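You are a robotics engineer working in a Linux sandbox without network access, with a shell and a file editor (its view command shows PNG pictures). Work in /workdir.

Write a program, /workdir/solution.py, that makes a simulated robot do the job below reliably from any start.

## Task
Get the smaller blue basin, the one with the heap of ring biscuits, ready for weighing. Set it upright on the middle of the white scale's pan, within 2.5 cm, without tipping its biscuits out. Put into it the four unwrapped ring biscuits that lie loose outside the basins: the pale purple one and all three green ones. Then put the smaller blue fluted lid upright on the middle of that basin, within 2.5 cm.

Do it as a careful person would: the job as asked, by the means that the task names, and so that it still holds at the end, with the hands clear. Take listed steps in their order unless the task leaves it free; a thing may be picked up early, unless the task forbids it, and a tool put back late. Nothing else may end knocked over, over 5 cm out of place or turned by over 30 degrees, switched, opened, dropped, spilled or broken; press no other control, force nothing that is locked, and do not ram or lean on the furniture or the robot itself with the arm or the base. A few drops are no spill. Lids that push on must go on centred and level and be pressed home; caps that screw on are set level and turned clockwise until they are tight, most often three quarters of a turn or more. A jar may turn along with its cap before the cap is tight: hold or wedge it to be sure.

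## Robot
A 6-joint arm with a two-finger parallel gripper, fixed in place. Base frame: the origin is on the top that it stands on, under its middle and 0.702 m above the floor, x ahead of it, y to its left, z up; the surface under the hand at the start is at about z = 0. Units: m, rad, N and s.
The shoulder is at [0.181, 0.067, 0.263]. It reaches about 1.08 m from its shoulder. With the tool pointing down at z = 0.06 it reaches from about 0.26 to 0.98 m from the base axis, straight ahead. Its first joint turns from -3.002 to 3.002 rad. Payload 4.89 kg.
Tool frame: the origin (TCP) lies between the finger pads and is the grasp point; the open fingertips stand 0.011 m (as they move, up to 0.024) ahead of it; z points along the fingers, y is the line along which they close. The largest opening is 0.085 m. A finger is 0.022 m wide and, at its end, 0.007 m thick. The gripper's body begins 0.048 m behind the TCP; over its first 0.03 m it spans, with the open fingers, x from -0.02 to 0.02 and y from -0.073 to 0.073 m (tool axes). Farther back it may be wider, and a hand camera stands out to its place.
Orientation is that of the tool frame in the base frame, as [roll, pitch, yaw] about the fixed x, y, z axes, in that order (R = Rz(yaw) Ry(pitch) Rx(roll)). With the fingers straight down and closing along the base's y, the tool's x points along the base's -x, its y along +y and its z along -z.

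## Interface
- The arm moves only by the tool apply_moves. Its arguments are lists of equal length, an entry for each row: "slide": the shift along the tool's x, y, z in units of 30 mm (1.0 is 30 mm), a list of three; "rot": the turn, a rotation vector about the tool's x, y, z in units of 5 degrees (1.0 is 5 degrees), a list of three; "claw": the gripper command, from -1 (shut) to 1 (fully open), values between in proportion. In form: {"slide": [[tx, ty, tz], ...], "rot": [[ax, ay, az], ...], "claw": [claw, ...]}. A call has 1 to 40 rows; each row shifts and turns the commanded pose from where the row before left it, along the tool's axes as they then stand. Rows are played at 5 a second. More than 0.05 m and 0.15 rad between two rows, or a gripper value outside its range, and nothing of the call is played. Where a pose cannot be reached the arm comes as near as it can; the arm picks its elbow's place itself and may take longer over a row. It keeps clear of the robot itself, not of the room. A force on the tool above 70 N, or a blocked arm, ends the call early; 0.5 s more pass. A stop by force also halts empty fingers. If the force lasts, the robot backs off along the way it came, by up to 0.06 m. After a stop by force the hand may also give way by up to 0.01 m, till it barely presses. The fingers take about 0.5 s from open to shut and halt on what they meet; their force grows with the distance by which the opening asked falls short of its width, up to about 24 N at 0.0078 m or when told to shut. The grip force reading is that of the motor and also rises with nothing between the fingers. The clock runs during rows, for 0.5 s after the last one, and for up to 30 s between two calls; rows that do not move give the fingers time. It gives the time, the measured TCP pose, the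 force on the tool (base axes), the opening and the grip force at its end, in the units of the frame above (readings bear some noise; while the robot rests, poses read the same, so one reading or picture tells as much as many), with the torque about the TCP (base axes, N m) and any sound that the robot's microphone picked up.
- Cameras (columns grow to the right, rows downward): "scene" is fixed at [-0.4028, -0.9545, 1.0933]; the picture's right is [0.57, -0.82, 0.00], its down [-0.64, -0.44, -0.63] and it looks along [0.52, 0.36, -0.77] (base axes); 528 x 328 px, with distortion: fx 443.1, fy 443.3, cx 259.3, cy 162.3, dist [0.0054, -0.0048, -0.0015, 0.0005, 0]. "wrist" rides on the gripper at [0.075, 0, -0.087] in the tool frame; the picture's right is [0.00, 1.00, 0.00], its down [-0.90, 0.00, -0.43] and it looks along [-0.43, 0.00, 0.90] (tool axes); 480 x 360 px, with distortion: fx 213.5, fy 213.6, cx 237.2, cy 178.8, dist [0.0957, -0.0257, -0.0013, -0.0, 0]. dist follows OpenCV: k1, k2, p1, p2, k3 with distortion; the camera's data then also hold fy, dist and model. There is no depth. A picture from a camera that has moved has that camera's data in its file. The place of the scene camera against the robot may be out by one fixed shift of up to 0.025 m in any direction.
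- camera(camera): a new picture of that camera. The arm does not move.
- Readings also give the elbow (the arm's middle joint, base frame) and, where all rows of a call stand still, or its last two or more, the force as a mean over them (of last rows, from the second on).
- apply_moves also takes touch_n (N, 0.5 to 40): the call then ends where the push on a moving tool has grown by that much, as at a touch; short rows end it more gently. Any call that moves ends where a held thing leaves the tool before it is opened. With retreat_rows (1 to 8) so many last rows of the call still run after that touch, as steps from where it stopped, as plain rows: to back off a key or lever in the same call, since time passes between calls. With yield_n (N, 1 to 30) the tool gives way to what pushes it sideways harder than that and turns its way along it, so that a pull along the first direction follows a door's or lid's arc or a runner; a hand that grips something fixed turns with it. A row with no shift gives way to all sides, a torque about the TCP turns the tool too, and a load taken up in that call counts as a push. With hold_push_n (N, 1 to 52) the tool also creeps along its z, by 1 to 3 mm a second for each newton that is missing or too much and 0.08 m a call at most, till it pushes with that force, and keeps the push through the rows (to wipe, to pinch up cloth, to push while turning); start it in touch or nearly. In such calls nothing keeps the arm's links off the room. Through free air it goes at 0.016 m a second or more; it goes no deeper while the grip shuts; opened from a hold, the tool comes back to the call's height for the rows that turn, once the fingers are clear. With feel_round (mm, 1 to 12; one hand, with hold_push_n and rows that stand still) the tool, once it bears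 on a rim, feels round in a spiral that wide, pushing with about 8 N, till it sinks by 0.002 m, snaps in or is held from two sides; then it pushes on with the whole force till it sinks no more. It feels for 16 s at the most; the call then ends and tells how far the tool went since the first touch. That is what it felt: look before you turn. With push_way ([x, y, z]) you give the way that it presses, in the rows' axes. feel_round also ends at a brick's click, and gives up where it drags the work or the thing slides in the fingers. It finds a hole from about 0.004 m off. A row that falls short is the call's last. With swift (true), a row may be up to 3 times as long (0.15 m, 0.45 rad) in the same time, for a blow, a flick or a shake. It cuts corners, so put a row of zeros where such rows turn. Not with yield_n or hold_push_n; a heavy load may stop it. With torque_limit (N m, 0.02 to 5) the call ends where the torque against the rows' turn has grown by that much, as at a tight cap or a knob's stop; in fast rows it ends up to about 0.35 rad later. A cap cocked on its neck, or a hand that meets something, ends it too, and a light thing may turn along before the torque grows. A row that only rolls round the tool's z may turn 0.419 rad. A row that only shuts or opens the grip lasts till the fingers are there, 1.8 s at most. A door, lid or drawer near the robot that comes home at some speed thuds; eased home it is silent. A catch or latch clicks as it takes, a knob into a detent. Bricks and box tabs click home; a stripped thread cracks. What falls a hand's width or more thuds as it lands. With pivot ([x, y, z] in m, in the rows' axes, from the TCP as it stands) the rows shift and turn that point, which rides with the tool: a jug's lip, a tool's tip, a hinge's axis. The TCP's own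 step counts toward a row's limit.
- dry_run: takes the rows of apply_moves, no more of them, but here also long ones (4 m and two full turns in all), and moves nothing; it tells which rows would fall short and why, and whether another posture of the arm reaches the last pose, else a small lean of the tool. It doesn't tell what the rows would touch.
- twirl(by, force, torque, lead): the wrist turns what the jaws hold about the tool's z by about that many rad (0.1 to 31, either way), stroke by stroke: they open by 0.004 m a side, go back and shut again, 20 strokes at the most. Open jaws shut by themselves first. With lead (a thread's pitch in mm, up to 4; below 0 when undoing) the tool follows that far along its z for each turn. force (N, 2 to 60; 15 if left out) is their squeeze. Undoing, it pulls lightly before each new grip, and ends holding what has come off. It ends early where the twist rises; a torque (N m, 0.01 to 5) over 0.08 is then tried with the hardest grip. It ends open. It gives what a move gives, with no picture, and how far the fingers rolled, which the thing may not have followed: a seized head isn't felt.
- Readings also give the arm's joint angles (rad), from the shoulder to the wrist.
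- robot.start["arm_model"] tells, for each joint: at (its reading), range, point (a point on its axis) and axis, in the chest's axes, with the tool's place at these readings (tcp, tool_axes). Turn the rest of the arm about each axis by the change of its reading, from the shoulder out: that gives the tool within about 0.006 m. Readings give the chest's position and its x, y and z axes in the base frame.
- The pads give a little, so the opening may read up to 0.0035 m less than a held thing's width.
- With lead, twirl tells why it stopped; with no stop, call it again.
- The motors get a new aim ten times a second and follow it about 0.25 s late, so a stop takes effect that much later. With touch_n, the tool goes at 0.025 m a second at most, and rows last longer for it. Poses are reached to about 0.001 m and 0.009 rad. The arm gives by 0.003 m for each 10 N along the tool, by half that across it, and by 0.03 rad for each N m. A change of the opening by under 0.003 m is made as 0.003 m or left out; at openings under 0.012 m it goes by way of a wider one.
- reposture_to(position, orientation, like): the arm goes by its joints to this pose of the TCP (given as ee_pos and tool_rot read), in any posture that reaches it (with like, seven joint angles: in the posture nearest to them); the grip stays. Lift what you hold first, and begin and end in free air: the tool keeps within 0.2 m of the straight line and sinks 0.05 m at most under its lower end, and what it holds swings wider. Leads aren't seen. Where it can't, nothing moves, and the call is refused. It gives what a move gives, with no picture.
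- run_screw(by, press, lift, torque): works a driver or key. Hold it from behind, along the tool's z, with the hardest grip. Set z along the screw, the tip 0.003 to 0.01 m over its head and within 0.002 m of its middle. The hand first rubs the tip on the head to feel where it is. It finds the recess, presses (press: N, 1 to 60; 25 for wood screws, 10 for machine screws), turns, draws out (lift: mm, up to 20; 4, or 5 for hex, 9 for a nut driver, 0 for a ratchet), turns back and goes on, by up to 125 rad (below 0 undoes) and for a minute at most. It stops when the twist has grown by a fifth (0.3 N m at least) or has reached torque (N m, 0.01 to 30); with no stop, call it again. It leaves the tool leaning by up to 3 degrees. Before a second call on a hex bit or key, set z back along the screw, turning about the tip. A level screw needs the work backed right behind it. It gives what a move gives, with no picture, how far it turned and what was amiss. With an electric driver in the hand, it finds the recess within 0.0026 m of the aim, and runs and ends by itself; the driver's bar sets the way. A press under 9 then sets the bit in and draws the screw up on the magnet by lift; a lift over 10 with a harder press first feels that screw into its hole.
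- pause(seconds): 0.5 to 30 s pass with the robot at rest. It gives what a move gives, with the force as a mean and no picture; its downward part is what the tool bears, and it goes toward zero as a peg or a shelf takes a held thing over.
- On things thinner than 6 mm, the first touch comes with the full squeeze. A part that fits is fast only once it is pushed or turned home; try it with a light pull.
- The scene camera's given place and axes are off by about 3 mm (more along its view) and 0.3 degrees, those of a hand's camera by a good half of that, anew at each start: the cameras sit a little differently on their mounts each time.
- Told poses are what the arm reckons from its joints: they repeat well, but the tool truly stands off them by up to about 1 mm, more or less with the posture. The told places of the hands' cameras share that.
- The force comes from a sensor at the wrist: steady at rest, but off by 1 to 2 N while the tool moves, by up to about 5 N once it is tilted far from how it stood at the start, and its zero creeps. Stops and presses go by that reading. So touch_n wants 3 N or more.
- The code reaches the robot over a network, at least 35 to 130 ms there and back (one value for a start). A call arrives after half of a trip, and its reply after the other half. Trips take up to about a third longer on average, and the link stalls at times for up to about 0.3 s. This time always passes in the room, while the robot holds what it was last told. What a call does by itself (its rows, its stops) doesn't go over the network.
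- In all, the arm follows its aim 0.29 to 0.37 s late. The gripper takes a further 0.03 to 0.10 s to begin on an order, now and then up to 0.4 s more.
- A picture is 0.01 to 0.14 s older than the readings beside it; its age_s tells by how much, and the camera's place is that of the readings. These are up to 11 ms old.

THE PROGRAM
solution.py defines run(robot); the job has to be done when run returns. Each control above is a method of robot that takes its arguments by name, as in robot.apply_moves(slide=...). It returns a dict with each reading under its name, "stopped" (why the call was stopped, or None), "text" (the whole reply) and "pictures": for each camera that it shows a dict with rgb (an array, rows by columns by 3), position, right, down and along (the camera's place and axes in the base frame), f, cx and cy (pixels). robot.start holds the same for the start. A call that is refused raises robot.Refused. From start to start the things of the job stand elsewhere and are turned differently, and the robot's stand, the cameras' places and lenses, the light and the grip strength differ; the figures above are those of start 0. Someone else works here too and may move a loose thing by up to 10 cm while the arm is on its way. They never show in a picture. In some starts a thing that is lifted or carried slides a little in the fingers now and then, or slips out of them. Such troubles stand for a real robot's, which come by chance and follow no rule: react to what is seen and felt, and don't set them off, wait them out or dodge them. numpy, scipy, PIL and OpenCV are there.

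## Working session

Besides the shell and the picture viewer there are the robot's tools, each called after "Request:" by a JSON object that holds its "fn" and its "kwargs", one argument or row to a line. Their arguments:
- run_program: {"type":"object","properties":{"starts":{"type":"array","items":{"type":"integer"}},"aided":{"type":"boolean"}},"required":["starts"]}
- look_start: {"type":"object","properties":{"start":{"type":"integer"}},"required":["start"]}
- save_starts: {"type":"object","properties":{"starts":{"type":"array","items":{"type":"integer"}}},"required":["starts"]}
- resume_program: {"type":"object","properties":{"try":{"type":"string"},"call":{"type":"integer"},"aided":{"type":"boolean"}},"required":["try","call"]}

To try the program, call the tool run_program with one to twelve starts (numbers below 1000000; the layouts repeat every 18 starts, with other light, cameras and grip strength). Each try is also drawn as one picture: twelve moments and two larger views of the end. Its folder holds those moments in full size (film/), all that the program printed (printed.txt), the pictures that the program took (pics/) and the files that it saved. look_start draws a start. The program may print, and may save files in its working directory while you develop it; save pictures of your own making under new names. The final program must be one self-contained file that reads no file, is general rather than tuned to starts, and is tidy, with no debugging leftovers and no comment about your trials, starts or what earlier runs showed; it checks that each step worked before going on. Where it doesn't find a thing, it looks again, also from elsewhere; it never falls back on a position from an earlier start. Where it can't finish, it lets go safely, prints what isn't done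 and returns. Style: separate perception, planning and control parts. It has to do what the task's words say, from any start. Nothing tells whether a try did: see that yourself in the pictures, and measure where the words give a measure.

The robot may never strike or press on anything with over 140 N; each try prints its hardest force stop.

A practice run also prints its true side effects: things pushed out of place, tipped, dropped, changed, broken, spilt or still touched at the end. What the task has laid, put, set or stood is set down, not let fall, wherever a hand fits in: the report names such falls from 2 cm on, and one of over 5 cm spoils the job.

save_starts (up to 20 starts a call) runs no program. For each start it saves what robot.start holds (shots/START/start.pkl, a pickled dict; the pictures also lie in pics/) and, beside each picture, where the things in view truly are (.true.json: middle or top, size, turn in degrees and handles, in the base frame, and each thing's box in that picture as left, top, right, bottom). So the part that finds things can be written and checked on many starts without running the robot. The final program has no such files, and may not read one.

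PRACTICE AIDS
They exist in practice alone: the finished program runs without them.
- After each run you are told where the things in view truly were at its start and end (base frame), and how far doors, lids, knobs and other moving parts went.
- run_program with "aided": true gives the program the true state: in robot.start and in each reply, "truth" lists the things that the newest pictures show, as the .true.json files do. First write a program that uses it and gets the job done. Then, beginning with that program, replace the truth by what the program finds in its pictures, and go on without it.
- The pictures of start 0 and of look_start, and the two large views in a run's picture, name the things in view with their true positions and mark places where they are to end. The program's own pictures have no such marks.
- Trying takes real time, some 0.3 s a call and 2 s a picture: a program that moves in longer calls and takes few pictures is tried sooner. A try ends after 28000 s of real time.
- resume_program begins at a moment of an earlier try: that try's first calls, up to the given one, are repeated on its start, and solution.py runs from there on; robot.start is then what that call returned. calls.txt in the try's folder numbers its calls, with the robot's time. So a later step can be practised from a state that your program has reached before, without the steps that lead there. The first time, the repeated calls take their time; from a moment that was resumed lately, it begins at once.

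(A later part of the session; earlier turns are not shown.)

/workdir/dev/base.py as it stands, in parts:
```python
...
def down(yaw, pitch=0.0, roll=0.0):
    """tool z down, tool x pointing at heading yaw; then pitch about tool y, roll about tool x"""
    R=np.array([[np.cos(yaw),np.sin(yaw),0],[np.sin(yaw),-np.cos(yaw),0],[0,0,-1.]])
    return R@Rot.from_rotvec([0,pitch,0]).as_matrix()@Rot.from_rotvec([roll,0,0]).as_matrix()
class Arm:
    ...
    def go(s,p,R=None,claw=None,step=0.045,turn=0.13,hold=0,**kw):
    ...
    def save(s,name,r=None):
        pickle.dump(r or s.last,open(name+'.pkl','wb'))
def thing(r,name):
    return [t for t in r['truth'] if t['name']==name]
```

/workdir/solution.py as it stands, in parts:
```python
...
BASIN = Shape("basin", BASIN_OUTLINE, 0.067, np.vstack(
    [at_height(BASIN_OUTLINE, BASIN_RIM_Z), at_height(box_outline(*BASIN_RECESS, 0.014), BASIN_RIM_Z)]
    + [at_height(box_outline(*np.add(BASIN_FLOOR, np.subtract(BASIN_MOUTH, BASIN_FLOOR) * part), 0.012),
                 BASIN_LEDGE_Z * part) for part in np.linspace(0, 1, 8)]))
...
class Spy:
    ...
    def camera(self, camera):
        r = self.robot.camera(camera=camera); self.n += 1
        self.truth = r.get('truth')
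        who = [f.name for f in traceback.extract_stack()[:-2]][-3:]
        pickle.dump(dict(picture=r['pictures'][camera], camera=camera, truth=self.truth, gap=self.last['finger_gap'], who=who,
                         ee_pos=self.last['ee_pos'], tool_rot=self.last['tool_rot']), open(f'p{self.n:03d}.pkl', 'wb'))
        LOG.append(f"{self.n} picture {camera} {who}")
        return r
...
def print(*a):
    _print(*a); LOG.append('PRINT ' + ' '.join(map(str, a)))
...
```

View /workdir/runs/008_start12/film.png

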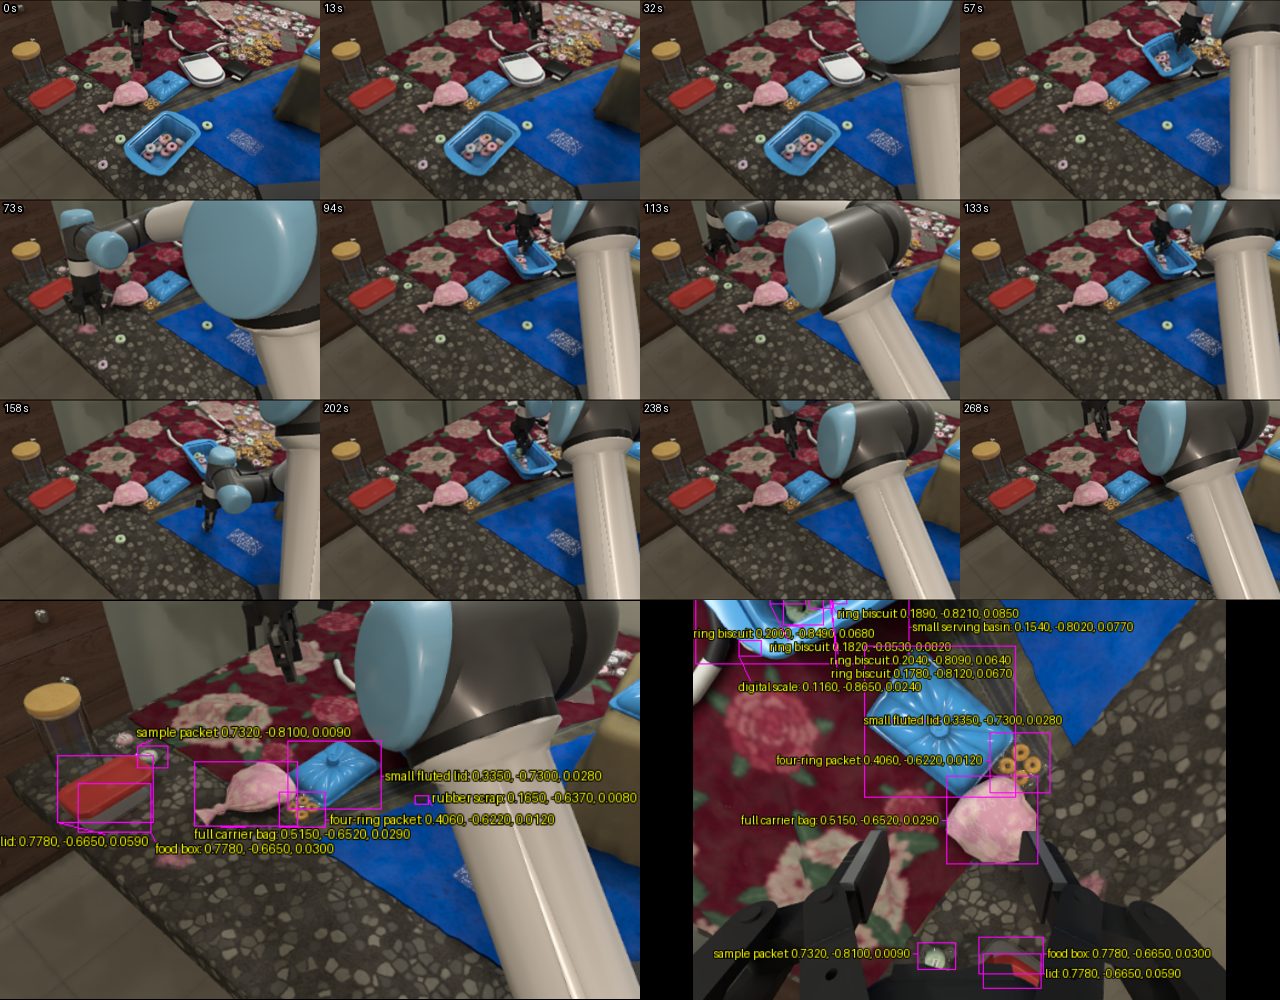

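```bash
cd /workdir && ls runs/008_start12/film runs/008_start17/film && python3 -c "
import cv2,glob,numpy as np
f=sorted(glob.glob('runs/008_start12/film/*'))
ims=[cv2.imread(x) for x in f[2:6]]
ims=[cv2.resize(i[0:200,180:480],None,fx=3,fy=3,interpolation=cv2.INTER_CUBIC) for i in ims]
cv2.imwrite('view/a.png',np.vstack([np.hstack(ims[:2]),np.hstack(ims[2:])]))
"; for s in 0 17; do cut -c1-230 runs/008_start$s/log.txt | grep -v "rings (" | grep -A14 "_set_basin_on_scale>open" | head -16; done
```

```text
runs/008_start12/film:
00_0s.png
01_13s.png
02_32s.png
03_57s.png
04_73s.png
05_94s.png
06_113s.png
07_133s.png
08_158s.png
09_202s.png
10_238s.png
11_268s.png

runs/008_start17/film:
00_0s.png
01_17s.png
02_40s.png
03_56s.png
04_82s.png
05_105s.png
06_134s.png
07_170s.png
08_213s.png
09_257s.png
10_321s.png
11_384s.png
39 t=34.1 _run_code>_set_basin_on_scale>open rows=2 p=[0.3963, -0.4616, 0.1689] rpy=[180.0, -13.0, 128.0] F=[0.2, -0.2, -0.8] T=[0.06, 0.04, 0.01] gap=0.0425 sq=0.1  
41 t=37.6 _set_basin_on_scale>reach>follow rows=14 p=[0.4341, -0.4602, 0.1196] rpy=[-172.0, 0.0, 45.0] F=[-0.6, -0.2, -0.1] T=[0.04, -0.06, 0.01] gap=0.0425 sq=0.1  
42 picture wrist ['_take', 'glance', 'picture']
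   locate basin (0.0s): [ 0.379 -0.406  0.   ] yaw 135.0 tilt 0.0 err [0. 0. 0.] dyaw 0.0
43 t=39.2 _take>go>follow rows=4 p=[0.4304, -0.4583, 0.0897] rpy=[-171.0, -0.0, 45.0] F=[-0.2, 0.0, -0.1] T=[0.01, -0.01, 0.02] gap=0.0425 sq=0.0  
44 t=41.4 _set_basin_on_scale>_take>feel_toward rows=8 p=[0.4272, -0.4542, 0.0606] rpy=[-172.0, 0.0, 45.0] F=[-0.7, -0.2, -0.8] T=[0.06, -0.09, 0.0] gap=0.0425 sq=0.0  
45 t=42.7 _set_basin_on_scale>_take>grip_firmly rows=2 p=[0.4272, -0.4543, 0.0607] rpy=[-172.0, 0.0, 45.0] F=[-0.4, -0.7, -0.7] T=[0.18, 0.02, 0.0] gap=0.0211 sq=24.4  
46 t=44.4 _set_basin_on_scale>go>follow rows=5 p=[0.4275, -0.454, 0.089] rpy=[-172.0, 0.0, 45.0] F=[-0.3, -0.4, -2.1] T=[0.01, -0.09, -0.01] gap=0.0211 sq=24.1  
48 t=50.6 _set_basin_on_scale>reach>follow rows=23 p=[0.2268, -0.7815, 0.1319] rpy=[-171.0, -0.0, 106.0] F=[-0.4, -0.4, -1.8] T=[0.08, -0.13, 0.01] gap=0.0211 sq=24.2  
49 t=52.0 _set_down>go>follow rows=4 p=[0.2257, -0.7818, 0.1174] rpy=[-171.0, 0.0, 106.0] F=[-0.8, -0.3, -1.7] T=[0.07, -0.18, 0.02] gap=0.0211 sq=23.8  
50 t=54.2 _set_basin_on_scale>_set_down>feel_toward rows=11 p=[0.2258, -0.7809, 0.1045] rpy=[-171.0, 0.0, 106.0] F=[-0.4, 0.3, -1.3] T=[0.01, -0.07, 0.0] gap=0.0211 sq=23.3 stopped in row 8: the force on the tool changed by as muc
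51 t=55.5 _set_basin_on_scale>_set_down>open rows=2 p=[0.2258, -0.7809, 0.1045] rpy=[-171.0, 0.0, 106.0] F=[-0.3, 0.2, -0.4] T=[-0.02, -0.04, 0.02] gap=0.0418 sq=0.0  
52 t=57.1 _set_down>go>follow rows=5 p=[0.2348, -0.7779, 0.1637] rpy=[-171.0, 0.0, 106.0] F=[-1.0, -0.7, -1.0] T=[0.1, -0.11, -0.02] gap=0.0418 sq=0.1  
54 t=58.9 _scan>reach>follow rows=5 p=[0.1832, -0.8207, 0.2242] rpy=[-180.0, -2.0, 97.0] F=[0.1, 0.6, -0.5] T=[-0.08, 0.02, -0.01] gap=0.0418 sq=0.0  
55 picture wrist ['find', '_scan', 'picture']
39 t=35.5 _run_code>_set_basin_on_scale>open rows=2 p=[0.4018, -0.4987, 0.1688] rpy=[180.0, -13.0, 99.0] F=[0.1, 0.3, 0.0] T=[-0.04, 0.01, 0.0] gap=0.0423 sq=0.1  
41 t=38.4 _set_basin_on_scale>reach>follow rows=11 p=[0.4688, -0.4972, 0.1195] rpy=[-171.0, 0.0, 45.0] F=[-0.1, 0.0, 0.1] T=[-0.03, 0.0, -0.01] gap=0.0423 sq=0.2  
42 picture wrist ['_take', 'glance', 'picture']
   locate basin (0.0s): [ 0.414 -0.442  0.   ] yaw 135.0 tilt 0.0 err [0. 0. 0.] dyaw 0.0
43 t=39.9 _take>go>follow rows=4 p=[0.4659, -0.4933, 0.0899] rpy=[-171.0, 0.0, 45.0] F=[0.9, 0.1, 0.7] T=[-0.03, 0.11, 0.0] gap=0.0423 sq=0.1  
44 t=42.2 _set_basin_on_scale>_take>feel_toward rows=8 p=[0.4622, -0.4905, 0.061] rpy=[-172.0, 0.0, 45.0] F=[0.1, 0.1, -0.1] T=[-0.03, 0.02, 0.0] gap=0.0423 sq=0.0  
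45 t=43.5 _set_basin_on_scale>_take>grip_firmly rows=2 p=[0.4621, -0.4905, 0.0612] rpy=[-171.0, 0.0, 45.0] F=[-0.3, 0.2, 0.8] T=[0.07, 0.12, 0.03] gap=0.0213 sq=42.3  
46 t=45.1 _set_basin_on_scale>go>follow rows=5 p=[0.462, -0.4904, 0.0891] rpy=[-172.0, 0.0, 45.0] F=[0.0, 0.1, -2.1] T=[-0.07, -0.05, -0.01] gap=0.0213 sq=41.7  
48 t=47.8 _set_basin_on_scale>reach>follow rows=23 p=[0.435, -0.5352, 0.1581] rpy=[-172.0, -1.0, 53.0] F=[-0.2, -0.2, -0.3] T=[0.01, -0.02, -0.01] gap=0.0 sq=29.9 stopped in row 5: the held thing left the tool; the commanded pose 
PRINT Looking again, as what was held slipped out of the fingers.
49 t=49.1 _run_code>_let_go>open rows=2 p=[0.4348, -0.5355, 0.158] rpy=[-172.0, -1.0, 53.0] F=[0.1, 0.2, -0.3] T=[-0.03, 0.03, 0.0] gap=0.012 sq=0.0  
50 t=50.6 _let_go>go>follow rows=4 p=[0.4402, -0.5399, 0.2078] rpy=[-172.0, -1.0, 53.0] F=[-0.5, -0.3, -0.3] T=[0.03, -0.06, -0.03] gap=0.012 sq=0.1  
52 t=52.6 _scan>reach>follow rows=6 p=[0.3749, -0.5521, 0.1688] rpy=[180.0, -12.0, 63.0] F=[0.1, 0.6, 0.7] T=[-0.12, 0.02, 0.0] gap=0.012 sq=0.1  
53 picture wrist ['find', '_scan', 'picture']
54 t=54.1 _scan>go>follow rows=4 p=[0.3375, -0.5327, 0.1686] rpy=[180.0, -12.0, 63.0] F=[0.6, -0.2, 0.2] T=[0.01, 0.06, 0.03] gap=0.012 sq=0.1  
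--
```

View /workdir/view/a.png

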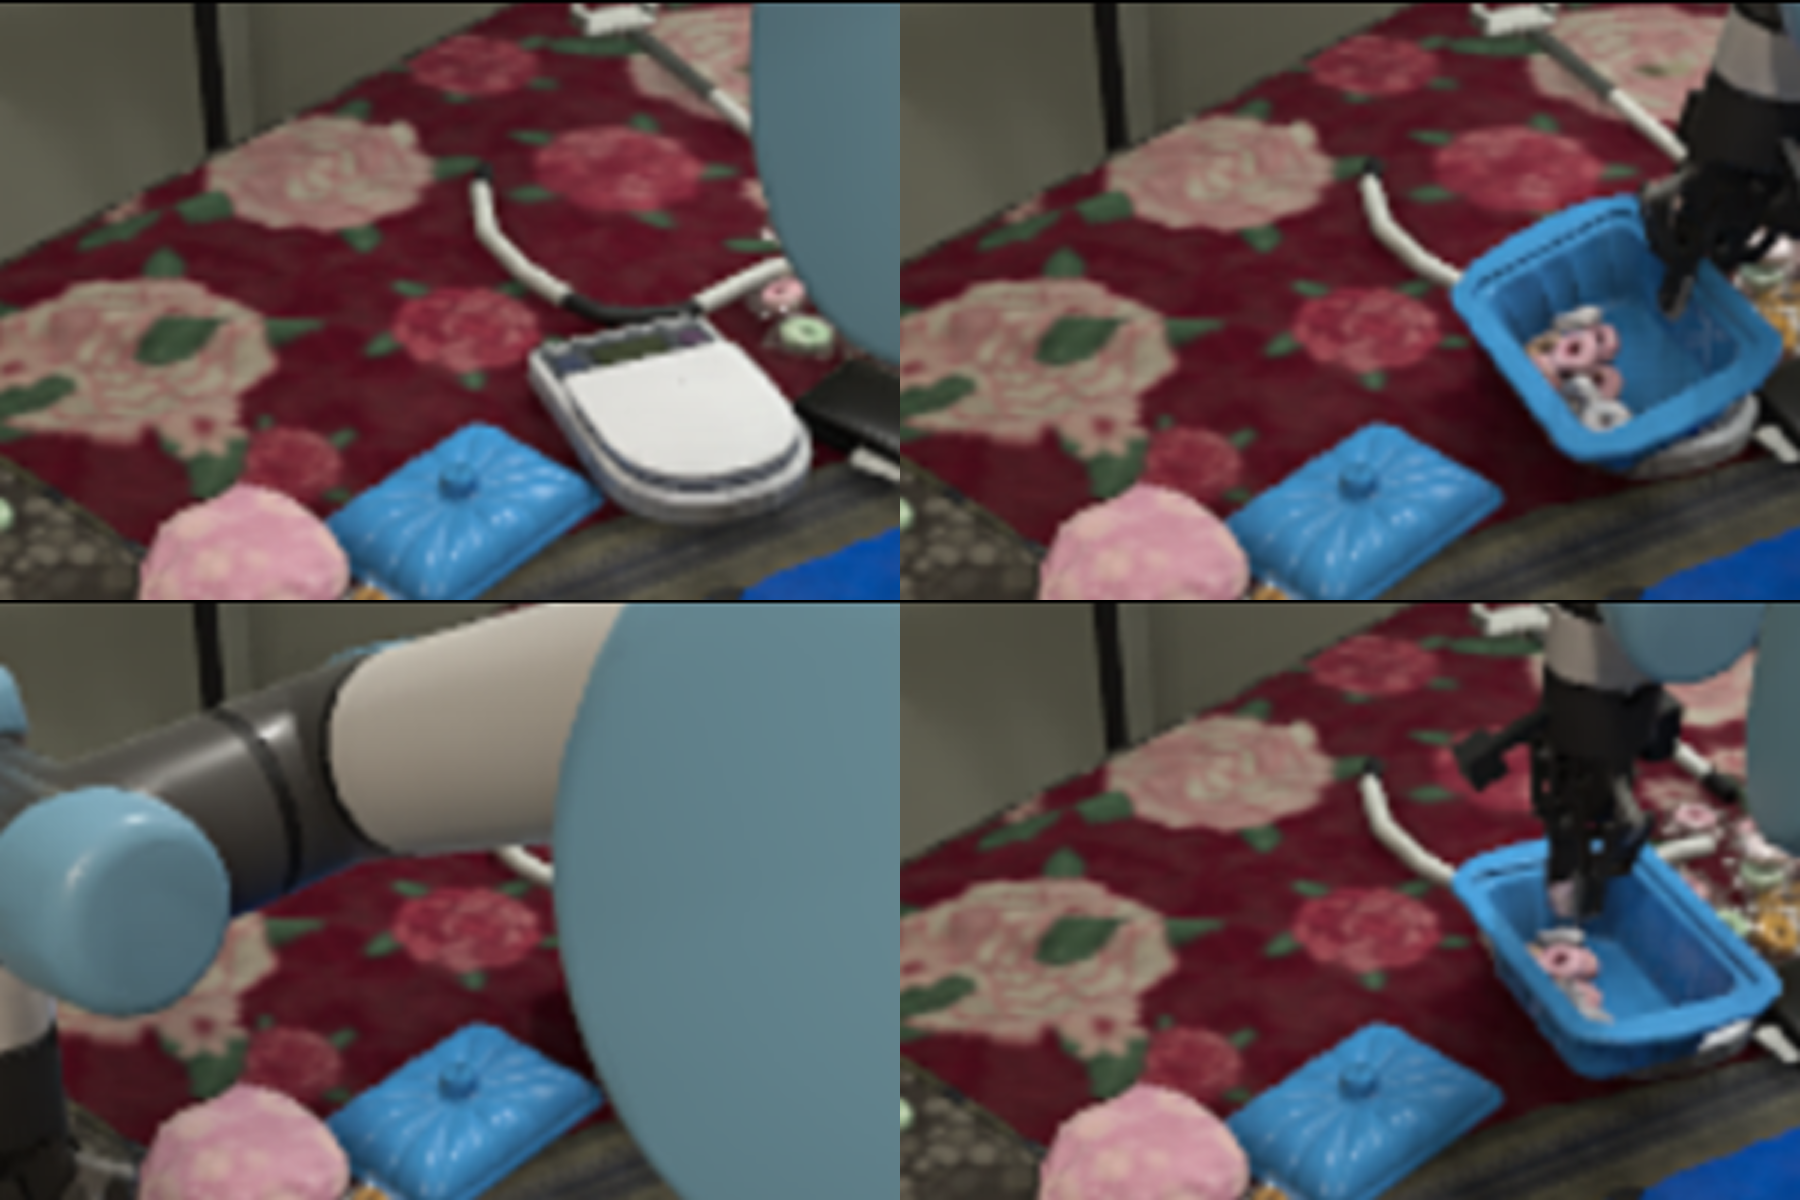

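```bash
cd /workdir && for r in 004 006; do echo == $r; sed -n '/^def run/,$p' runs/${r}_start0/solution.py | head -70; grep -v "^go" runs/${r}_start0/printed.txt | cut -c1-200 | head -30; done
```

```text
== 004
def run(robot):
    a=Arm(robot)
    def basin():
        c=robot.camera(camera='scene'); t=thing(c,'small serving basin')[0]; print('   BASIN',t['centre'],t['yaw'],t['tilt'],t['foot_top_z']); return t
    k=0
    for tipz,roll in [(0.052,0),(0.040,0),(0.025,0),(0.040,8),(0.040,-8),(0.035,-18),(0.035,18)]:
        print('=== tip',tipz,'roll',roll)
        t=basin(); c=np.array(t['centre']); y=np.radians(t['yaw'])
        u=np.array([np.cos(y),np.sin(y),0])
        R=down(y+np.pi/2,0,np.radians(roll))
        rim=c+u*0.069; rim[2]=0.064
        p=rim+R[:,2]*(0.064-tipz-0.0245)
        print('tool z . outward',R[:,2]@u)
        a.go(p-R[:,2]*0.08,R,claw=claw(0.055))
        a.go(p,R,step=0.02,touch_n=6)
        a.go(p,R,claw=-1,hold=3)
        basin()
        a.go(p+[0,0,0.04],R,step=0.01,hold=3)
        basin()
        cc=robot.camera(camera='wrist'); a.save(f'g{k}',cc); k+=1
        a.go(p,R,step=0.01,hold=1)
        a.go(p,R,claw=claw(0.055),hold=3)
        a.go(p-R[:,2]*0.08,R)
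=== tip 0.052 roll 0
   BASIN [0.379, -0.406, 0.034] 135.0 0 [0.0, 0.068]
tool z . outward 0.0
   BASIN [0.379, -0.407, 0.034] 135.0 0 [0.0, 0.068]
   BASIN [0.376, -0.403, 0.064] 135.0 8 [0.019, 0.109]
=== tip 0.04 roll 0
   BASIN [0.379, -0.407, 0.034] 135.0 0 [0.0, 0.068]
tool z . outward 0.0
   BASIN [0.379, -0.407, 0.034] 135.0 0 [0.0, 0.069]
   BASIN [0.375, -0.404, 0.063] 135.0 9 [0.016, 0.11]
=== tip 0.025 roll 0
   BASIN [0.377, -0.407, 0.034] 135.0 0 [0.0, 0.068]
tool z . outward 0.0
   BASIN [0.378, -0.407, 0.036] 135.0 2 [-0.001, 0.073]
   BASIN [0.371, -0.4, 0.061] 135.0 13 [0.01, 0.112]
=== tip 0.04 roll 8
   BASIN [0.369, -0.398, 0.034] 135.0 0 [0.0, 0.068]
tool z . outward -0.13917310096006544
   BASIN [0.369, -0.399, 0.034] 135.0 0 [0.0, 0.068]
   BASIN [0.369, -0.398, 0.072] 135.0 1 [0.036, 0.108]
=== tip 0.04 roll -8
   BASIN [0.369, -0.399, 0.034] 135.0 0 [0.0, 0.068]
tool z . outward 0.13917310096006544
   BASIN [0.368, -0.398, 0.034] 135.0 0 [0.0, 0.068]
   BASIN [0.362, -0.391, 0.053] 135.0 17 [-0.004, 0.11]
=== tip 0.035 roll -18
   BASIN [0.367, -0.398, 0.034] 135.0 0 [0.0, 0.068]
tool z . outward 0.30901699437494745
   BASIN [0.364, -0.395, 0.034] 135.0 0 [0.0, 0.068]
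   BASIN [0.357, -0.387, 0.049] 135.0 19 [-0.01, 0.108]
== 006
def run(robot):
    a=Arm(robot); k=0
    def see(name,near=None,cam='wrist'):
        nonlocal k
        c=robot.camera(camera=cam); c['ee_pos']=a.last['ee_pos']; c['tool_rot']=a.last['tool_rot']; a.save(f'v{k}',c); k+=1
        ts=thing(c,name)
        if not ts: print('   none',name); return None
        t=min(ts,key=lambda t:np.linalg.norm(np.array(t['centre'])-(near if near is not None else 0)))
        print('   SEE',k-1,name,t['centre'],t['yaw'],t['tilt'],t['foot_top_z']); return t
    # basin to scale
    t=thing(robot.start,'small serving basin')[0]; c=np.array(t['centre']); y=np.radians(t['yaw'])
    u=np.array([np.cos(y),np.sin(y),0]); R=down(y+np.pi/2,0,np.radians(8.5))
    p=c+u*0.0685; p[2]=0.0605
    a.go(p-R[:,2]*0.08,R,claw=claw(0.042)); a.go(p,R,step=0.02,touch_n=6); a.go(p,R,claw=-1,hold=2)
    a.go(p+[0,0,0.07],R,step=0.015,hold=2); see('small serving basin')
    pan=thing(robot.start,'scale pan')[0]; y2=np.radians(pan['yaw']+180); u2=np.array([np.cos(y2),np.sin(y2),0])
    R2=down(y2+np.pi/2,0,np.radians(8.5)); p2=np.array(pan['top'])+u2*0.0685+[0,0,0.0605]
    a.go(p2+[0,0,0.027]-u2*0.13,R2,step=0.03,turn=0.08,hold=2); see('small serving basin')
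    a.go(p2+[0,0,0.027],R2,step=0.03,turn=0.08,hold=2); see('small serving basin')
    r=a.go(p2-[0,0,0.01],R2,step=0.003,touch_n=3.5); print(r['text']); see('small serving basin')
    a.go(a.p,a.R,claw=claw(0.042),hold=3); a.go(a.p-a.R[:,2]*0.08,a.R); see('small serving basin')
    # biscuits
    for th,g in [(0,0.033),(15,0.0),(30,0.0),(38,0.030)]:
        b=see('ring biscuit',np.array([0.478,-0.485,0]),'scene'); c=np.array(b['centre']); th=np.radians(th)
        R=down(np.radians(130),th); off=0.006*np.sin(th)/0.5 if th<0.52 else 0.006
        low=R[:,0]*np.sign(-R[2,0]) if th else R[:,0]
        bb=(0.0075-0.002-(0.011-off)*np.sin(th))/np.cos(th)
        p=c-low*off+R[:,2]*(bb-ahead(0.036)); p[2]-=0.0005
        a.go([a.p[0],a.p[1],0.16],a.R); a.go(p-R[:,2]*0.07+[0,0,0.06],R,claw=claw(0.06)); a.go(p-R[:,2]*0.07,R); see('ring biscuit',c)
        a.go(p,R,step=0.02,touch_n=5); a.go(p,R,claw=claw(g),hold=3); a.go(p+[0,0,0.05],R); see('ring biscuit',c)
        a.go(p+[0,0,0.001],R,step=0.02); a.go(a.p,R,claw=claw(0.06),hold=2); a.go(p-R[:,2]*0.07,R)
    # lid
    t=thing(robot.start,'small fluted lid')[0]; c=np.array(t['centre']); y=np.radians(t['yaw']); R=down(y)
    p=np.array([c[0],c[1],0.05])
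    a.go([a.p[0],a.p[1],0.16],a.R); a.go(p+[0,0,0.11],R,claw=claw(0.045)); see('small fluted lid')
    a.go(p+[0,0,0.025],R); r=a.go(p,R,step=0.003,touch_n=3.5); print(r['text'])
    p=a.p+[0,0,0.003]; a.go(p,R); a.go(p,R,claw=-1,hold=2); see('small fluted lid')
    a.go(p+[0,0,0.045],R,step=0.01); see('small fluted lid')
    a.go(p+[0.015,0.005,0.055],R,step=0.01); a.go(p+[0.015,0.005,0.13],R,step=0.02); l=see('small fluted lid')
    b=see('small serving basin',None,'scene')
    dy=np.radians((b['yaw']-l['yaw']+90)%180-90); Rz=Rot.from_rotvec([0,0,dy]).as_matrix()
    q=np.array(b['centre'])-Rz@(np.array(l['centre'])-a.p); q[2]=a.p[2]
    a.go(q,Rz@R,step=0.02,hold=2); see('small fluted lid')
    r=a.go(q-[0,0,0.05],a.R,step=0.002,touch_n=3.5); see('small fluted lid')
    a.go(a.p,a.R,claw=claw(0.05),hold=2); a.go(a.p+[0,0,0.1],a.R); see('small fluted lid'); see('small serving basin')
   SEE 0 small serving basin [0.38, -0.407, 0.104] 135.0 1 [0.069, 0.139]
   SEE 1 small serving basin [0.323, -0.664, 0.102] 177.0 1 [0.066, 0.139]
   SEE 2 small serving basin [0.314, -0.665, 0.102] 177.0 1 [0.066, 0.139]
time: 15.9
ee_pos: [0.2448, -0.6606, 0.1109]
tool_rot: [-3.002, -0.004, -1.627]
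force: [0.4, -0.2, 0.1]
wrist_torque: [-0.05, 0.11, -0.03]
finger_gap: 0.0211
finger_force: 23.7
joint angles: [-1.545, 0.658, 0.0, 1.604, 2.278, 1.433, -3.06]
elbow: [0.074, -0.2601, 0.599]
joints allow a turn about the tool's z of: [6.109, 0.0]
chest position: [0.0, 0.0, 0.2628]
chest axes: [[1.0, 0.0, 0.0], [0.0, 1.0, 0.0], [0.0, 0.0, 1.0]]
stopped in row 10: the force on the tool changed by as much as was asked; the commanded pose now lies on the row's line, as far along as the tool got
   SEE 3 small serving basin [0.314, -0.665, 0.083] 177.0 1 [0.046, 0.12]
   SEE 4 small serving basin [0.312, -0.658, 0.063] 180.0 19 [-0.015, 0.141]
   SEE 5 ring biscuit [0.478, -0.485, 0.008] 17.0 0 [0.0, 0.015]
   SEE 6 ring biscuit [0.478, -0.485, 0.008] 17.0 0 [0.0, 0.015]
   SEE 7 ring biscuit [0.479, -0.484, 0.059] 18.0 1 [0.051, 0.067]
   SEE 8 ring biscuit [0.48, -0.484, 0.008] 18.0 0 [0.0, 0.015]
   SEE 9 ring biscuit [0.48, -0.484, 0.008] 18.0 0 [0.0, 0.015]
   SEE 10 ring biscuit [0.578, -0.38, 0.007] -92.0 0 [0.0, 0.014]
   SEE 11 ring biscuit [0.578, -0.38, 0.007] -92.0 0 [0.0, 0.014]
   SEE 12 ring biscuit [0.578, -0.38, 0.007] -92.0 0 [0.0, 0.014]
   SEE 13 ring biscuit [0.674, -0.535, 0.008] -13.0 0 [0.0, 0.015]
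   SEE 14 ring biscuit [0.337, -0.602, 0.038] 133.0 19 [0.022, 0.053]
   SEE 15 ring biscuit [0.336, -0.602, 0.037] 133.0 19 [0.022, 0.053]
   SEE 16 ring biscuit [0.3, -0.604, 0.032] -153.0 20 [0.016, 0.048]
```

```bash
cd /workdir && cut -c1-250 runs/008_start17/log.txt | grep -E "grip_gently|feel_toward|PRINT|DRY|locate (basin|lid)" | sed -n 1,80p
```

```text
   locate basin (0.0s): [ 0.414 -0.442  0.   ] yaw 135.0 tilt 0.0 err [0. 0. 0.] dyaw 0.0
   locate lid (0.0s): [ 0.371 -0.766  0.006] yaw 132.0 tilt 0.0 err [0. 0. 0.] dyaw 0.0
   locate basin (0.0s): [ 0.414 -0.442  0.   ] yaw 135.0 tilt 0.0 err [0. 0. 0.] dyaw 0.0
   locate basin (0.0s): [ 0.414 -0.442  0.   ] yaw 135.0 tilt 0.0 err [0. 0. 0.] dyaw 0.0
44 t=42.2 _set_basin_on_scale>_take>feel_toward rows=8 p=[0.4622, -0.4905, 0.061] rpy=[-172.0, 0.0, 45.0] F=[0.1, 0.1, -0.1] T=[-0.03, 0.02, 0.0] gap=0.0423 sq=0.0  
PRINT Looking again, as what was held slipped out of the fingers.
   locate basin (0.0s): [ 0.43  -0.458  0.   ] yaw 132.0 tilt 0.0 err [0. 0. 0.] dyaw 0.0
   locate basin (0.0s): [ 0.43  -0.458  0.   ] yaw 132.0 tilt 0.0 err [0. 0. 0.] dyaw 0.0
61 t=61.6 _set_basin_on_scale>_take>feel_toward rows=8 p=[0.4757, -0.5085, 0.0602] rpy=[-172.0, -0.0, 42.0] F=[0.1, 0.0, -0.2] T=[-0.02, 0.01, 0.01] gap=0.042 sq=0.2  
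67 t=72.9 _set_basin_on_scale>_set_down>feel_toward rows=12 p=[0.2611, -0.8176, 0.1205] rpy=[-171.0, 1.0, 106.0] F=[0.0, 0.7, 0.7] T=[-0.19, 0.13, 0.0] gap=0.0237 sq=34.5 stopped in row 3: the force on the tool changed by as much as was asked; the co
   locate basin (0.0s): [ 0.195 -0.786  0.043] yaw 169.0 tilt 0.0 err [0. 0. 0.] dyaw 0.0
   locate basin (0.0s): [ 0.195 -0.786  0.043] yaw 169.0 tilt 0.0 err [0. 0. 0.] dyaw 0.0
80 t=86.2 _set_basin_on_scale>_take>feel_toward rows=8 p=[0.2619, -0.7985, 0.1034] rpy=[-172.0, -0.0, 79.0] F=[-0.3, 0.1, -0.4] T=[-0.01, -0.03, 0.0] gap=0.0423 sq=0.0  
86 t=95.4 _set_basin_on_scale>_set_down>feel_toward rows=11 p=[0.2604, -0.8171, 0.104] rpy=[-171.0, -0.0, 106.0] F=[0.1, 0.0, -1.4] T=[0.0, 0.01, -0.02] gap=0.0213 sq=42.0 stopped in row 8: the force on the tool changed by as much as was asked; the c
   locate basin (0.0s): [ 0.194 -0.836  0.043] yaw -164.0 tilt 0.0 err [0. 0. 0.] dyaw 0.0
104 t=114.7 _add_ring>_take_ring>feel_toward rows=12 p=[0.5254, -0.5014, 0.0198] rpy=[180.0, 0.0, 105.0] F=[-0.7, 0.3, 0.7] T=[-0.02, -0.09, 0.01] gap=0.0561 sq=1.0 stopped in row 12: the force on the tool changed by as much as was asked; the command
106 t=117.4 _add_ring>_take_ring>grip_gently rows=2 p=[0.5255, -0.5016, 0.0252] rpy=[-180.0, -0.0, 105.0] F=[-0.2, -0.4, -0.5] T=[0.06, -0.04, 0.0] gap=0.0339 sq=2.6  
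107 t=118.5 _add_ring>_take_ring>grip_gently rows=2 p=[0.5254, -0.5016, 0.0252] rpy=[-180.0, 0.0, 105.0] F=[-0.3, 0.0, 0.0] T=[-0.01, -0.04, 0.0] gap=0.0339 sq=14.1  
   locate basin (0.0s): [ 0.194 -0.836  0.043] yaw -164.0 tilt 0.0 err [0. 0. 0.] dyaw 0.0
113 t=130.8 _add_ring>_lay_ring_in_basin>feel_toward rows=15 p=[0.2063, -0.8122, 0.0855] rpy=[180.0, 0.0, 16.0] F=[-0.1, 0.1, 1.7] T=[-0.04, -0.02, 0.01] gap=0.0339 sq=13.7 stopped in row 15: the force on the tool changed by as much as was asked; the
   locate basin (0.0s): [ 0.194 -0.836  0.043] yaw -164.0 tilt 0.0 err [0. 0. 0.] dyaw 0.0
131 t=150.6 _add_ring>_take_ring>feel_toward rows=12 p=[0.6858, -0.593, 0.0197] rpy=[-180.0, 0.0, 45.0] F=[0.0, -0.4, 0.6] T=[0.07, 0.01, 0.01] gap=0.0561 sq=0.1 stopped in row 12: the force on the tool changed by as much as was asked; the commanded 
133 t=153.3 _add_ring>_take_ring>grip_gently rows=2 p=[0.6862, -0.5927, 0.025] rpy=[-180.0, 0.0, 45.0] F=[-0.1, 0.6, -1.1] T=[-0.09, -0.03, -0.02] gap=0.0369 sq=11.4  
   locate basin (0.0s): [ 0.194 -0.836  0.043] yaw -164.0 tilt 0.0 err [0. 0. 0.] dyaw 0.0
139 t=166.9 _add_ring>_lay_ring_in_basin>feel_toward rows=16 p=[0.2084, -0.8536, 0.0849] rpy=[-180.0, 0.0, 16.0] F=[0.0, -0.4, 1.1] T=[0.04, -0.01, 0.0] gap=0.0369 sq=11.4 stopped in row 16: the force on the tool changed by as much as was asked; the 
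   locate basin (0.0s): [ 0.194 -0.836  0.043] yaw -164.0 tilt 0.0 err [0. 0. 0.] dyaw 0.0
157 t=193.0 _add_ring>_take_ring>feel_toward rows=13 p=[0.0052, -0.6878, 0.0285] rpy=[180.0, 32.0, 60.0] F=[-0.9, 0.8, -1.8] T=[-0.18, -0.02, 0.07] gap=0.0561 sq=0.0 stopped in row 13: the force on the tool changed by as much as was asked; the comman
159 t=195.7 _add_ring>_take_ring>grip_gently rows=2 p=[0.0072, -0.6852, 0.0329] rpy=[180.0, 32.0, 60.0] F=[-0.7, 0.0, -2.2] T=[-0.11, 0.01, 0.03] gap=0.0357 sq=10.2  
   locate basin (0.0s): [ 0.194 -0.836  0.043] yaw -164.0 tilt 0.0 err [0. 0. 0.] dyaw 0.0
165 t=206.9 _add_ring>_lay_ring_in_basin>feel_toward rows=16 p=[0.1886, -0.8078, 0.0917] rpy=[-177.0, -0.0, 16.0] F=[-0.3, -0.1, 1.8] T=[-0.02, -0.05, 0.0] gap=0.0357 sq=10.1 stopped in row 14: the force on the tool changed by as much as was asked; t
   locate basin (0.0s): [ 0.194 -0.836  0.043] yaw -164.0 tilt 0.0 err [0. 0. 0.] dyaw 0.0
183 t=226.5 _add_ring>_take_ring>feel_toward rows=13 p=[0.4717, -0.569, 0.0196] rpy=[-180.0, 0.0, 45.0] F=[-0.2, 0.7, 1.2] T=[-0.08, -0.02, 0.01] gap=0.0561 sq=0.0 stopped in row 13: the force on the tool changed by as much as was asked; the commande
185 t=229.2 _add_ring>_take_ring>grip_gently rows=2 p=[0.4718, -0.569, 0.0255] rpy=[180.0, 0.0, 45.0] F=[-0.6, 0.0, -0.4] T=[0.0, -0.09, 0.0] gap=0.0363 sq=10.1  
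   locate basin (0.0s): [ 0.194 -0.836  0.043] yaw -164.0 tilt 0.0 err [0. 0. 0.] dyaw 0.0
191 t=241.0 _add_ring>_lay_ring_in_basin>feel_toward rows=15 p=[0.1727, -0.8326, 0.087] rpy=[-180.0, 0.0, 16.0] F=[-0.4, 0.4, 0.4] T=[-0.05, -0.06, 0.01] gap=0.0363 sq=9.4  
   locate basin (0.0s): [ 0.194 -0.836  0.043] yaw -164.0 tilt 0.0 err [0. 0. 0.] dyaw 0.0
   locate lid (0.0s): [ 0.371 -0.766  0.006] yaw 132.0 tilt 0.0 err [0. 0. 0.] dyaw 0.0
   locate lid (0.0s): [ 0.371 -0.766  0.006] yaw 132.0 tilt 0.0 err [0. 0. 0.] dyaw 0.0
209 t=261.0 _put_lid_on>_take>feel_toward rows=8 p=[0.3714, -0.7659, 0.0606] rpy=[-180.0, -0.0, 132.0] F=[-0.1, 0.1, 0.0] T=[-0.01, -0.02, 0.01] gap=0.0444 sq=0.1  
PRINT Looking again, as there is no clear way for the arm.
212 t=273.6 _run_code>_let_go>feel_toward rows=40 p=[0.3828, -0.7617, 0.0938] rpy=[-180.0, -0.0, 132.0] F=[-0.1, -0.6, -0.1] T=[0.07, -0.02, -0.02] gap=0.0264 sq=42.2 stopped in row 39: the force on the tool changed by as much as was asked; the comma
   locate lid (0.0s): [ 0.378 -0.765  0.006] yaw 132.0 tilt 0.0 err [0. 0. 0.] dyaw 0.0
   locate lid (0.0s): [ 0.378 -0.765  0.006] yaw 132.0 tilt 0.0 err [0. 0. 0.] dyaw 0.0
225 t=286.2 _put_lid_on>_take>feel_toward rows=8 p=[0.3778, -0.765, 0.0752] rpy=[180.0, 0.0, 132.0] F=[-0.5, 0.6, 0.8] T=[-0.07, -0.06, 0.01] gap=0.0459 sq=0.4 stopped in row 6: the force on the tool changed by as much as was asked; the commanded pos
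PRINT Looking again, as the fingers met something on their way to the lid.
   locate lid (0.0s): [ 0.377 -0.766  0.006] yaw 132.0 tilt 0.0 err [0. 0. 0.] dyaw 0.0
   locate lid (0.0s): [ 0.377 -0.766  0.006] yaw 132.0 tilt 0.0 err [0. 0. 0.] dyaw 0.0
238 t=299.0 _put_lid_on>_take>feel_toward rows=8 p=[0.3766, -0.7662, 0.075] rpy=[180.0, 0.0, 132.0] F=[-0.4, 0.0, 0.7] T=[0.02, -0.06, 0.0] gap=0.0459 sq=0.6 stopped in row 6: the force on the tool changed by as much as was asked; the commanded pose 
PRINT Looking again, as the fingers met something on their way to the lid.
   locate lid (0.0s): [ 0.377 -0.767  0.006] yaw 131.0 tilt 0.0 err [0. 0. 0.] dyaw 0.0
   locate lid (0.0s): [ 0.377 -0.767  0.006] yaw 131.0 tilt 0.0 err [0. 0. 0.] dyaw 0.0
251 t=311.8 _put_lid_on>_take>feel_toward rows=8 p=[0.3766, -0.7663, 0.0747] rpy=[-180.0, 0.0, 131.0] F=[-0.8, -0.4, 0.4] T=[0.06, -0.1, 0.0] gap=0.0459 sq=0.1 stopped in row 6: the force on the tool changed by as much as was asked; the commanded pos
PRINT Looking again, as the fingers met something on their way to the lid.
   locate lid (0.0s): [ 0.377 -0.766  0.005] yaw 131.0 tilt 0.0 err [0. 0. 0.] dyaw 0.0
   locate lid (0.0s): [ 0.377 -0.766  0.005] yaw 131.0 tilt 0.0 err [0. 0. 0.] dyaw 0.0
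264 t=324.5 _put_lid_on>_take>feel_toward rows=8 p=[0.3772, -0.7665, 0.0747] rpy=[-180.0, 0.0, 131.0] F=[-0.7, -0.2, 1.2] T=[0.04, -0.09, 0.0] gap=0.0459 sq=0.4 stopped in row 6: the force on the tool changed by as much as was asked; the commanded po
PRINT Looking again, as the fingers met something on their way to the lid.
   locate lid (0.0s): [ 0.377 -0.768  0.006] yaw 131.0 tilt 0.0 err [0. 0. 0.] dyaw 0.0
   locate lid (0.0s): [ 0.377 -0.768  0.006] yaw 131.0 tilt 0.0 err [0. 0. 0.] dyaw 0.0
277 t=338.1 _put_lid_on>_take>feel_toward rows=8 p=[0.3771, -0.7678, 0.0604] rpy=[180.0, -0.0, 131.0] F=[-0.2, -0.1, -0.3] T=[0.03, -0.03, 0.0] gap=0.0459 sq=0.1  
PRINT Looking again, as there is no clear way for the arm.
280 t=350.9 _run_code>_let_go>feel_toward rows=40 p=[0.3846, -0.7647, 0.0914] rpy=[180.0, -0.0, 131.0] F=[-0.7, 0.1, -0.1] T=[-0.04, -0.07, -0.01] gap=0.0264 sq=41.9 stopped in row 40: the force on the tool changed by as much as was asked; the comman
   locate lid (0.0s): [ 0.379 -0.774  0.006] yaw 124.0 tilt 0.0 err [0. 0. 0.] dyaw 0.0
   locate lid (0.0s): [ 0.379 -0.774  0.006] yaw 124.0 tilt 0.0 err [0. 0. 0.] dyaw 0.0
293 t=364.0 _put_lid_on>_take>feel_toward rows=8 p=[0.3792, -0.7745, 0.0604] rpy=[180.0, -0.0, 124.0] F=[-0.2, -0.3, 0.5] T=[0.04, -0.04, 0.01] gap=0.0456 sq=0.1  
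PRINT Looking again, as there is no clear way for the arm.
296 t=376.8 _run_code>_let_go>feel_toward rows=40 p=[0.3834, -0.7734, 0.0869] rpy=[180.0, -0.0, 124.0] F=[0.1, -0.2, -0.3] T=[0.05, 0.02, 0.0] gap=0.0264 sq=41.7  
297 t=378.1 _run_code>_let_go>feel_toward rows=35 p=[0.3835, -0.7735, 0.0836] rpy=[180.0, 0.0, 124.0] F=[-0.7, -0.5, 0.1] T=[-0.01, -0.07, -0.04] gap=0.0264 sq=41.8 stopped in row 4: the force on the tool changed by as much as was asked; the commande
PRINT Stopped, as a step failed too often. Not done: put the lid on the basin.
```

```bash
cd /workdir && cp solution.py dev/aided_v1.py && cat dev/base.py > solution.py && cat >> solution.py <<'EOF'
def claw(g): return g/0.0425-1
def run(robot):
    a=Arm(robot); k=0
    def basin(tag):
        nonlocal k
        c=robot.camera(camera='wrist'); c['ee_pos']=a.last['ee_pos']; c['tool_rot']=a.last['tool_rot']; c['gap']=a.last['finger_gap']; a.save(f'v{k}',c); k+=1
        t=thing(c,'small serving basin')[0]; print('   BASIN',k-1,tag,t['centre'],t['yaw'],t['tilt'],t['foot_top_z'],'gap',a.last['finger_gap']); return t
    t=thing(robot.start,'small serving basin')[0]
    for roll,x,z in [(44,0.067,0.060),(38,0.067,0.058),(50,0.067,0.061),(44,0.064,0.057),(44,0.070,0.063)]:
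        print('===',roll,x,z)
        c=np.array(t['centre']); y=np.radians(t['yaw']); u=np.array([np.cos(y),np.sin(y),0])
        R=down(y-np.pi/2,0,-np.radians(roll)); assert R[:,2]@u<0
        p=c+u*x; p[2]=z
        a.go(p-R[:,2]*0.06+[0,0,0.02],R,claw=claw(0.042)); a.go(p-R[:,2]*0.06,R)
        a.go(p,R,step=0.005,touch_n=4); a.go(a.p,R,claw=-1,hold=2); basin('shut')
        a.go(p+[0,0,0.04],R,step=0.012,hold=1); basin('lifted')
        a.go(p+[0,0,0.04]+u*0.045,R,step=0.045); a.go(p+[0,0,0.08],R,step=0.045); a.go(p+[0,0,0.04],R,step=0.045); basin('shaken')
        a.go(p+[0,0,0.012],R); a.go(p-[0,0,0.01],R,step=0.0025,touch_n=3); a.go(a.p,R,claw=claw(0.042),hold=2); a.go(p-R[:,2]*0.06,R); t=basin('released')
EOF
```

```text
(no output)
```

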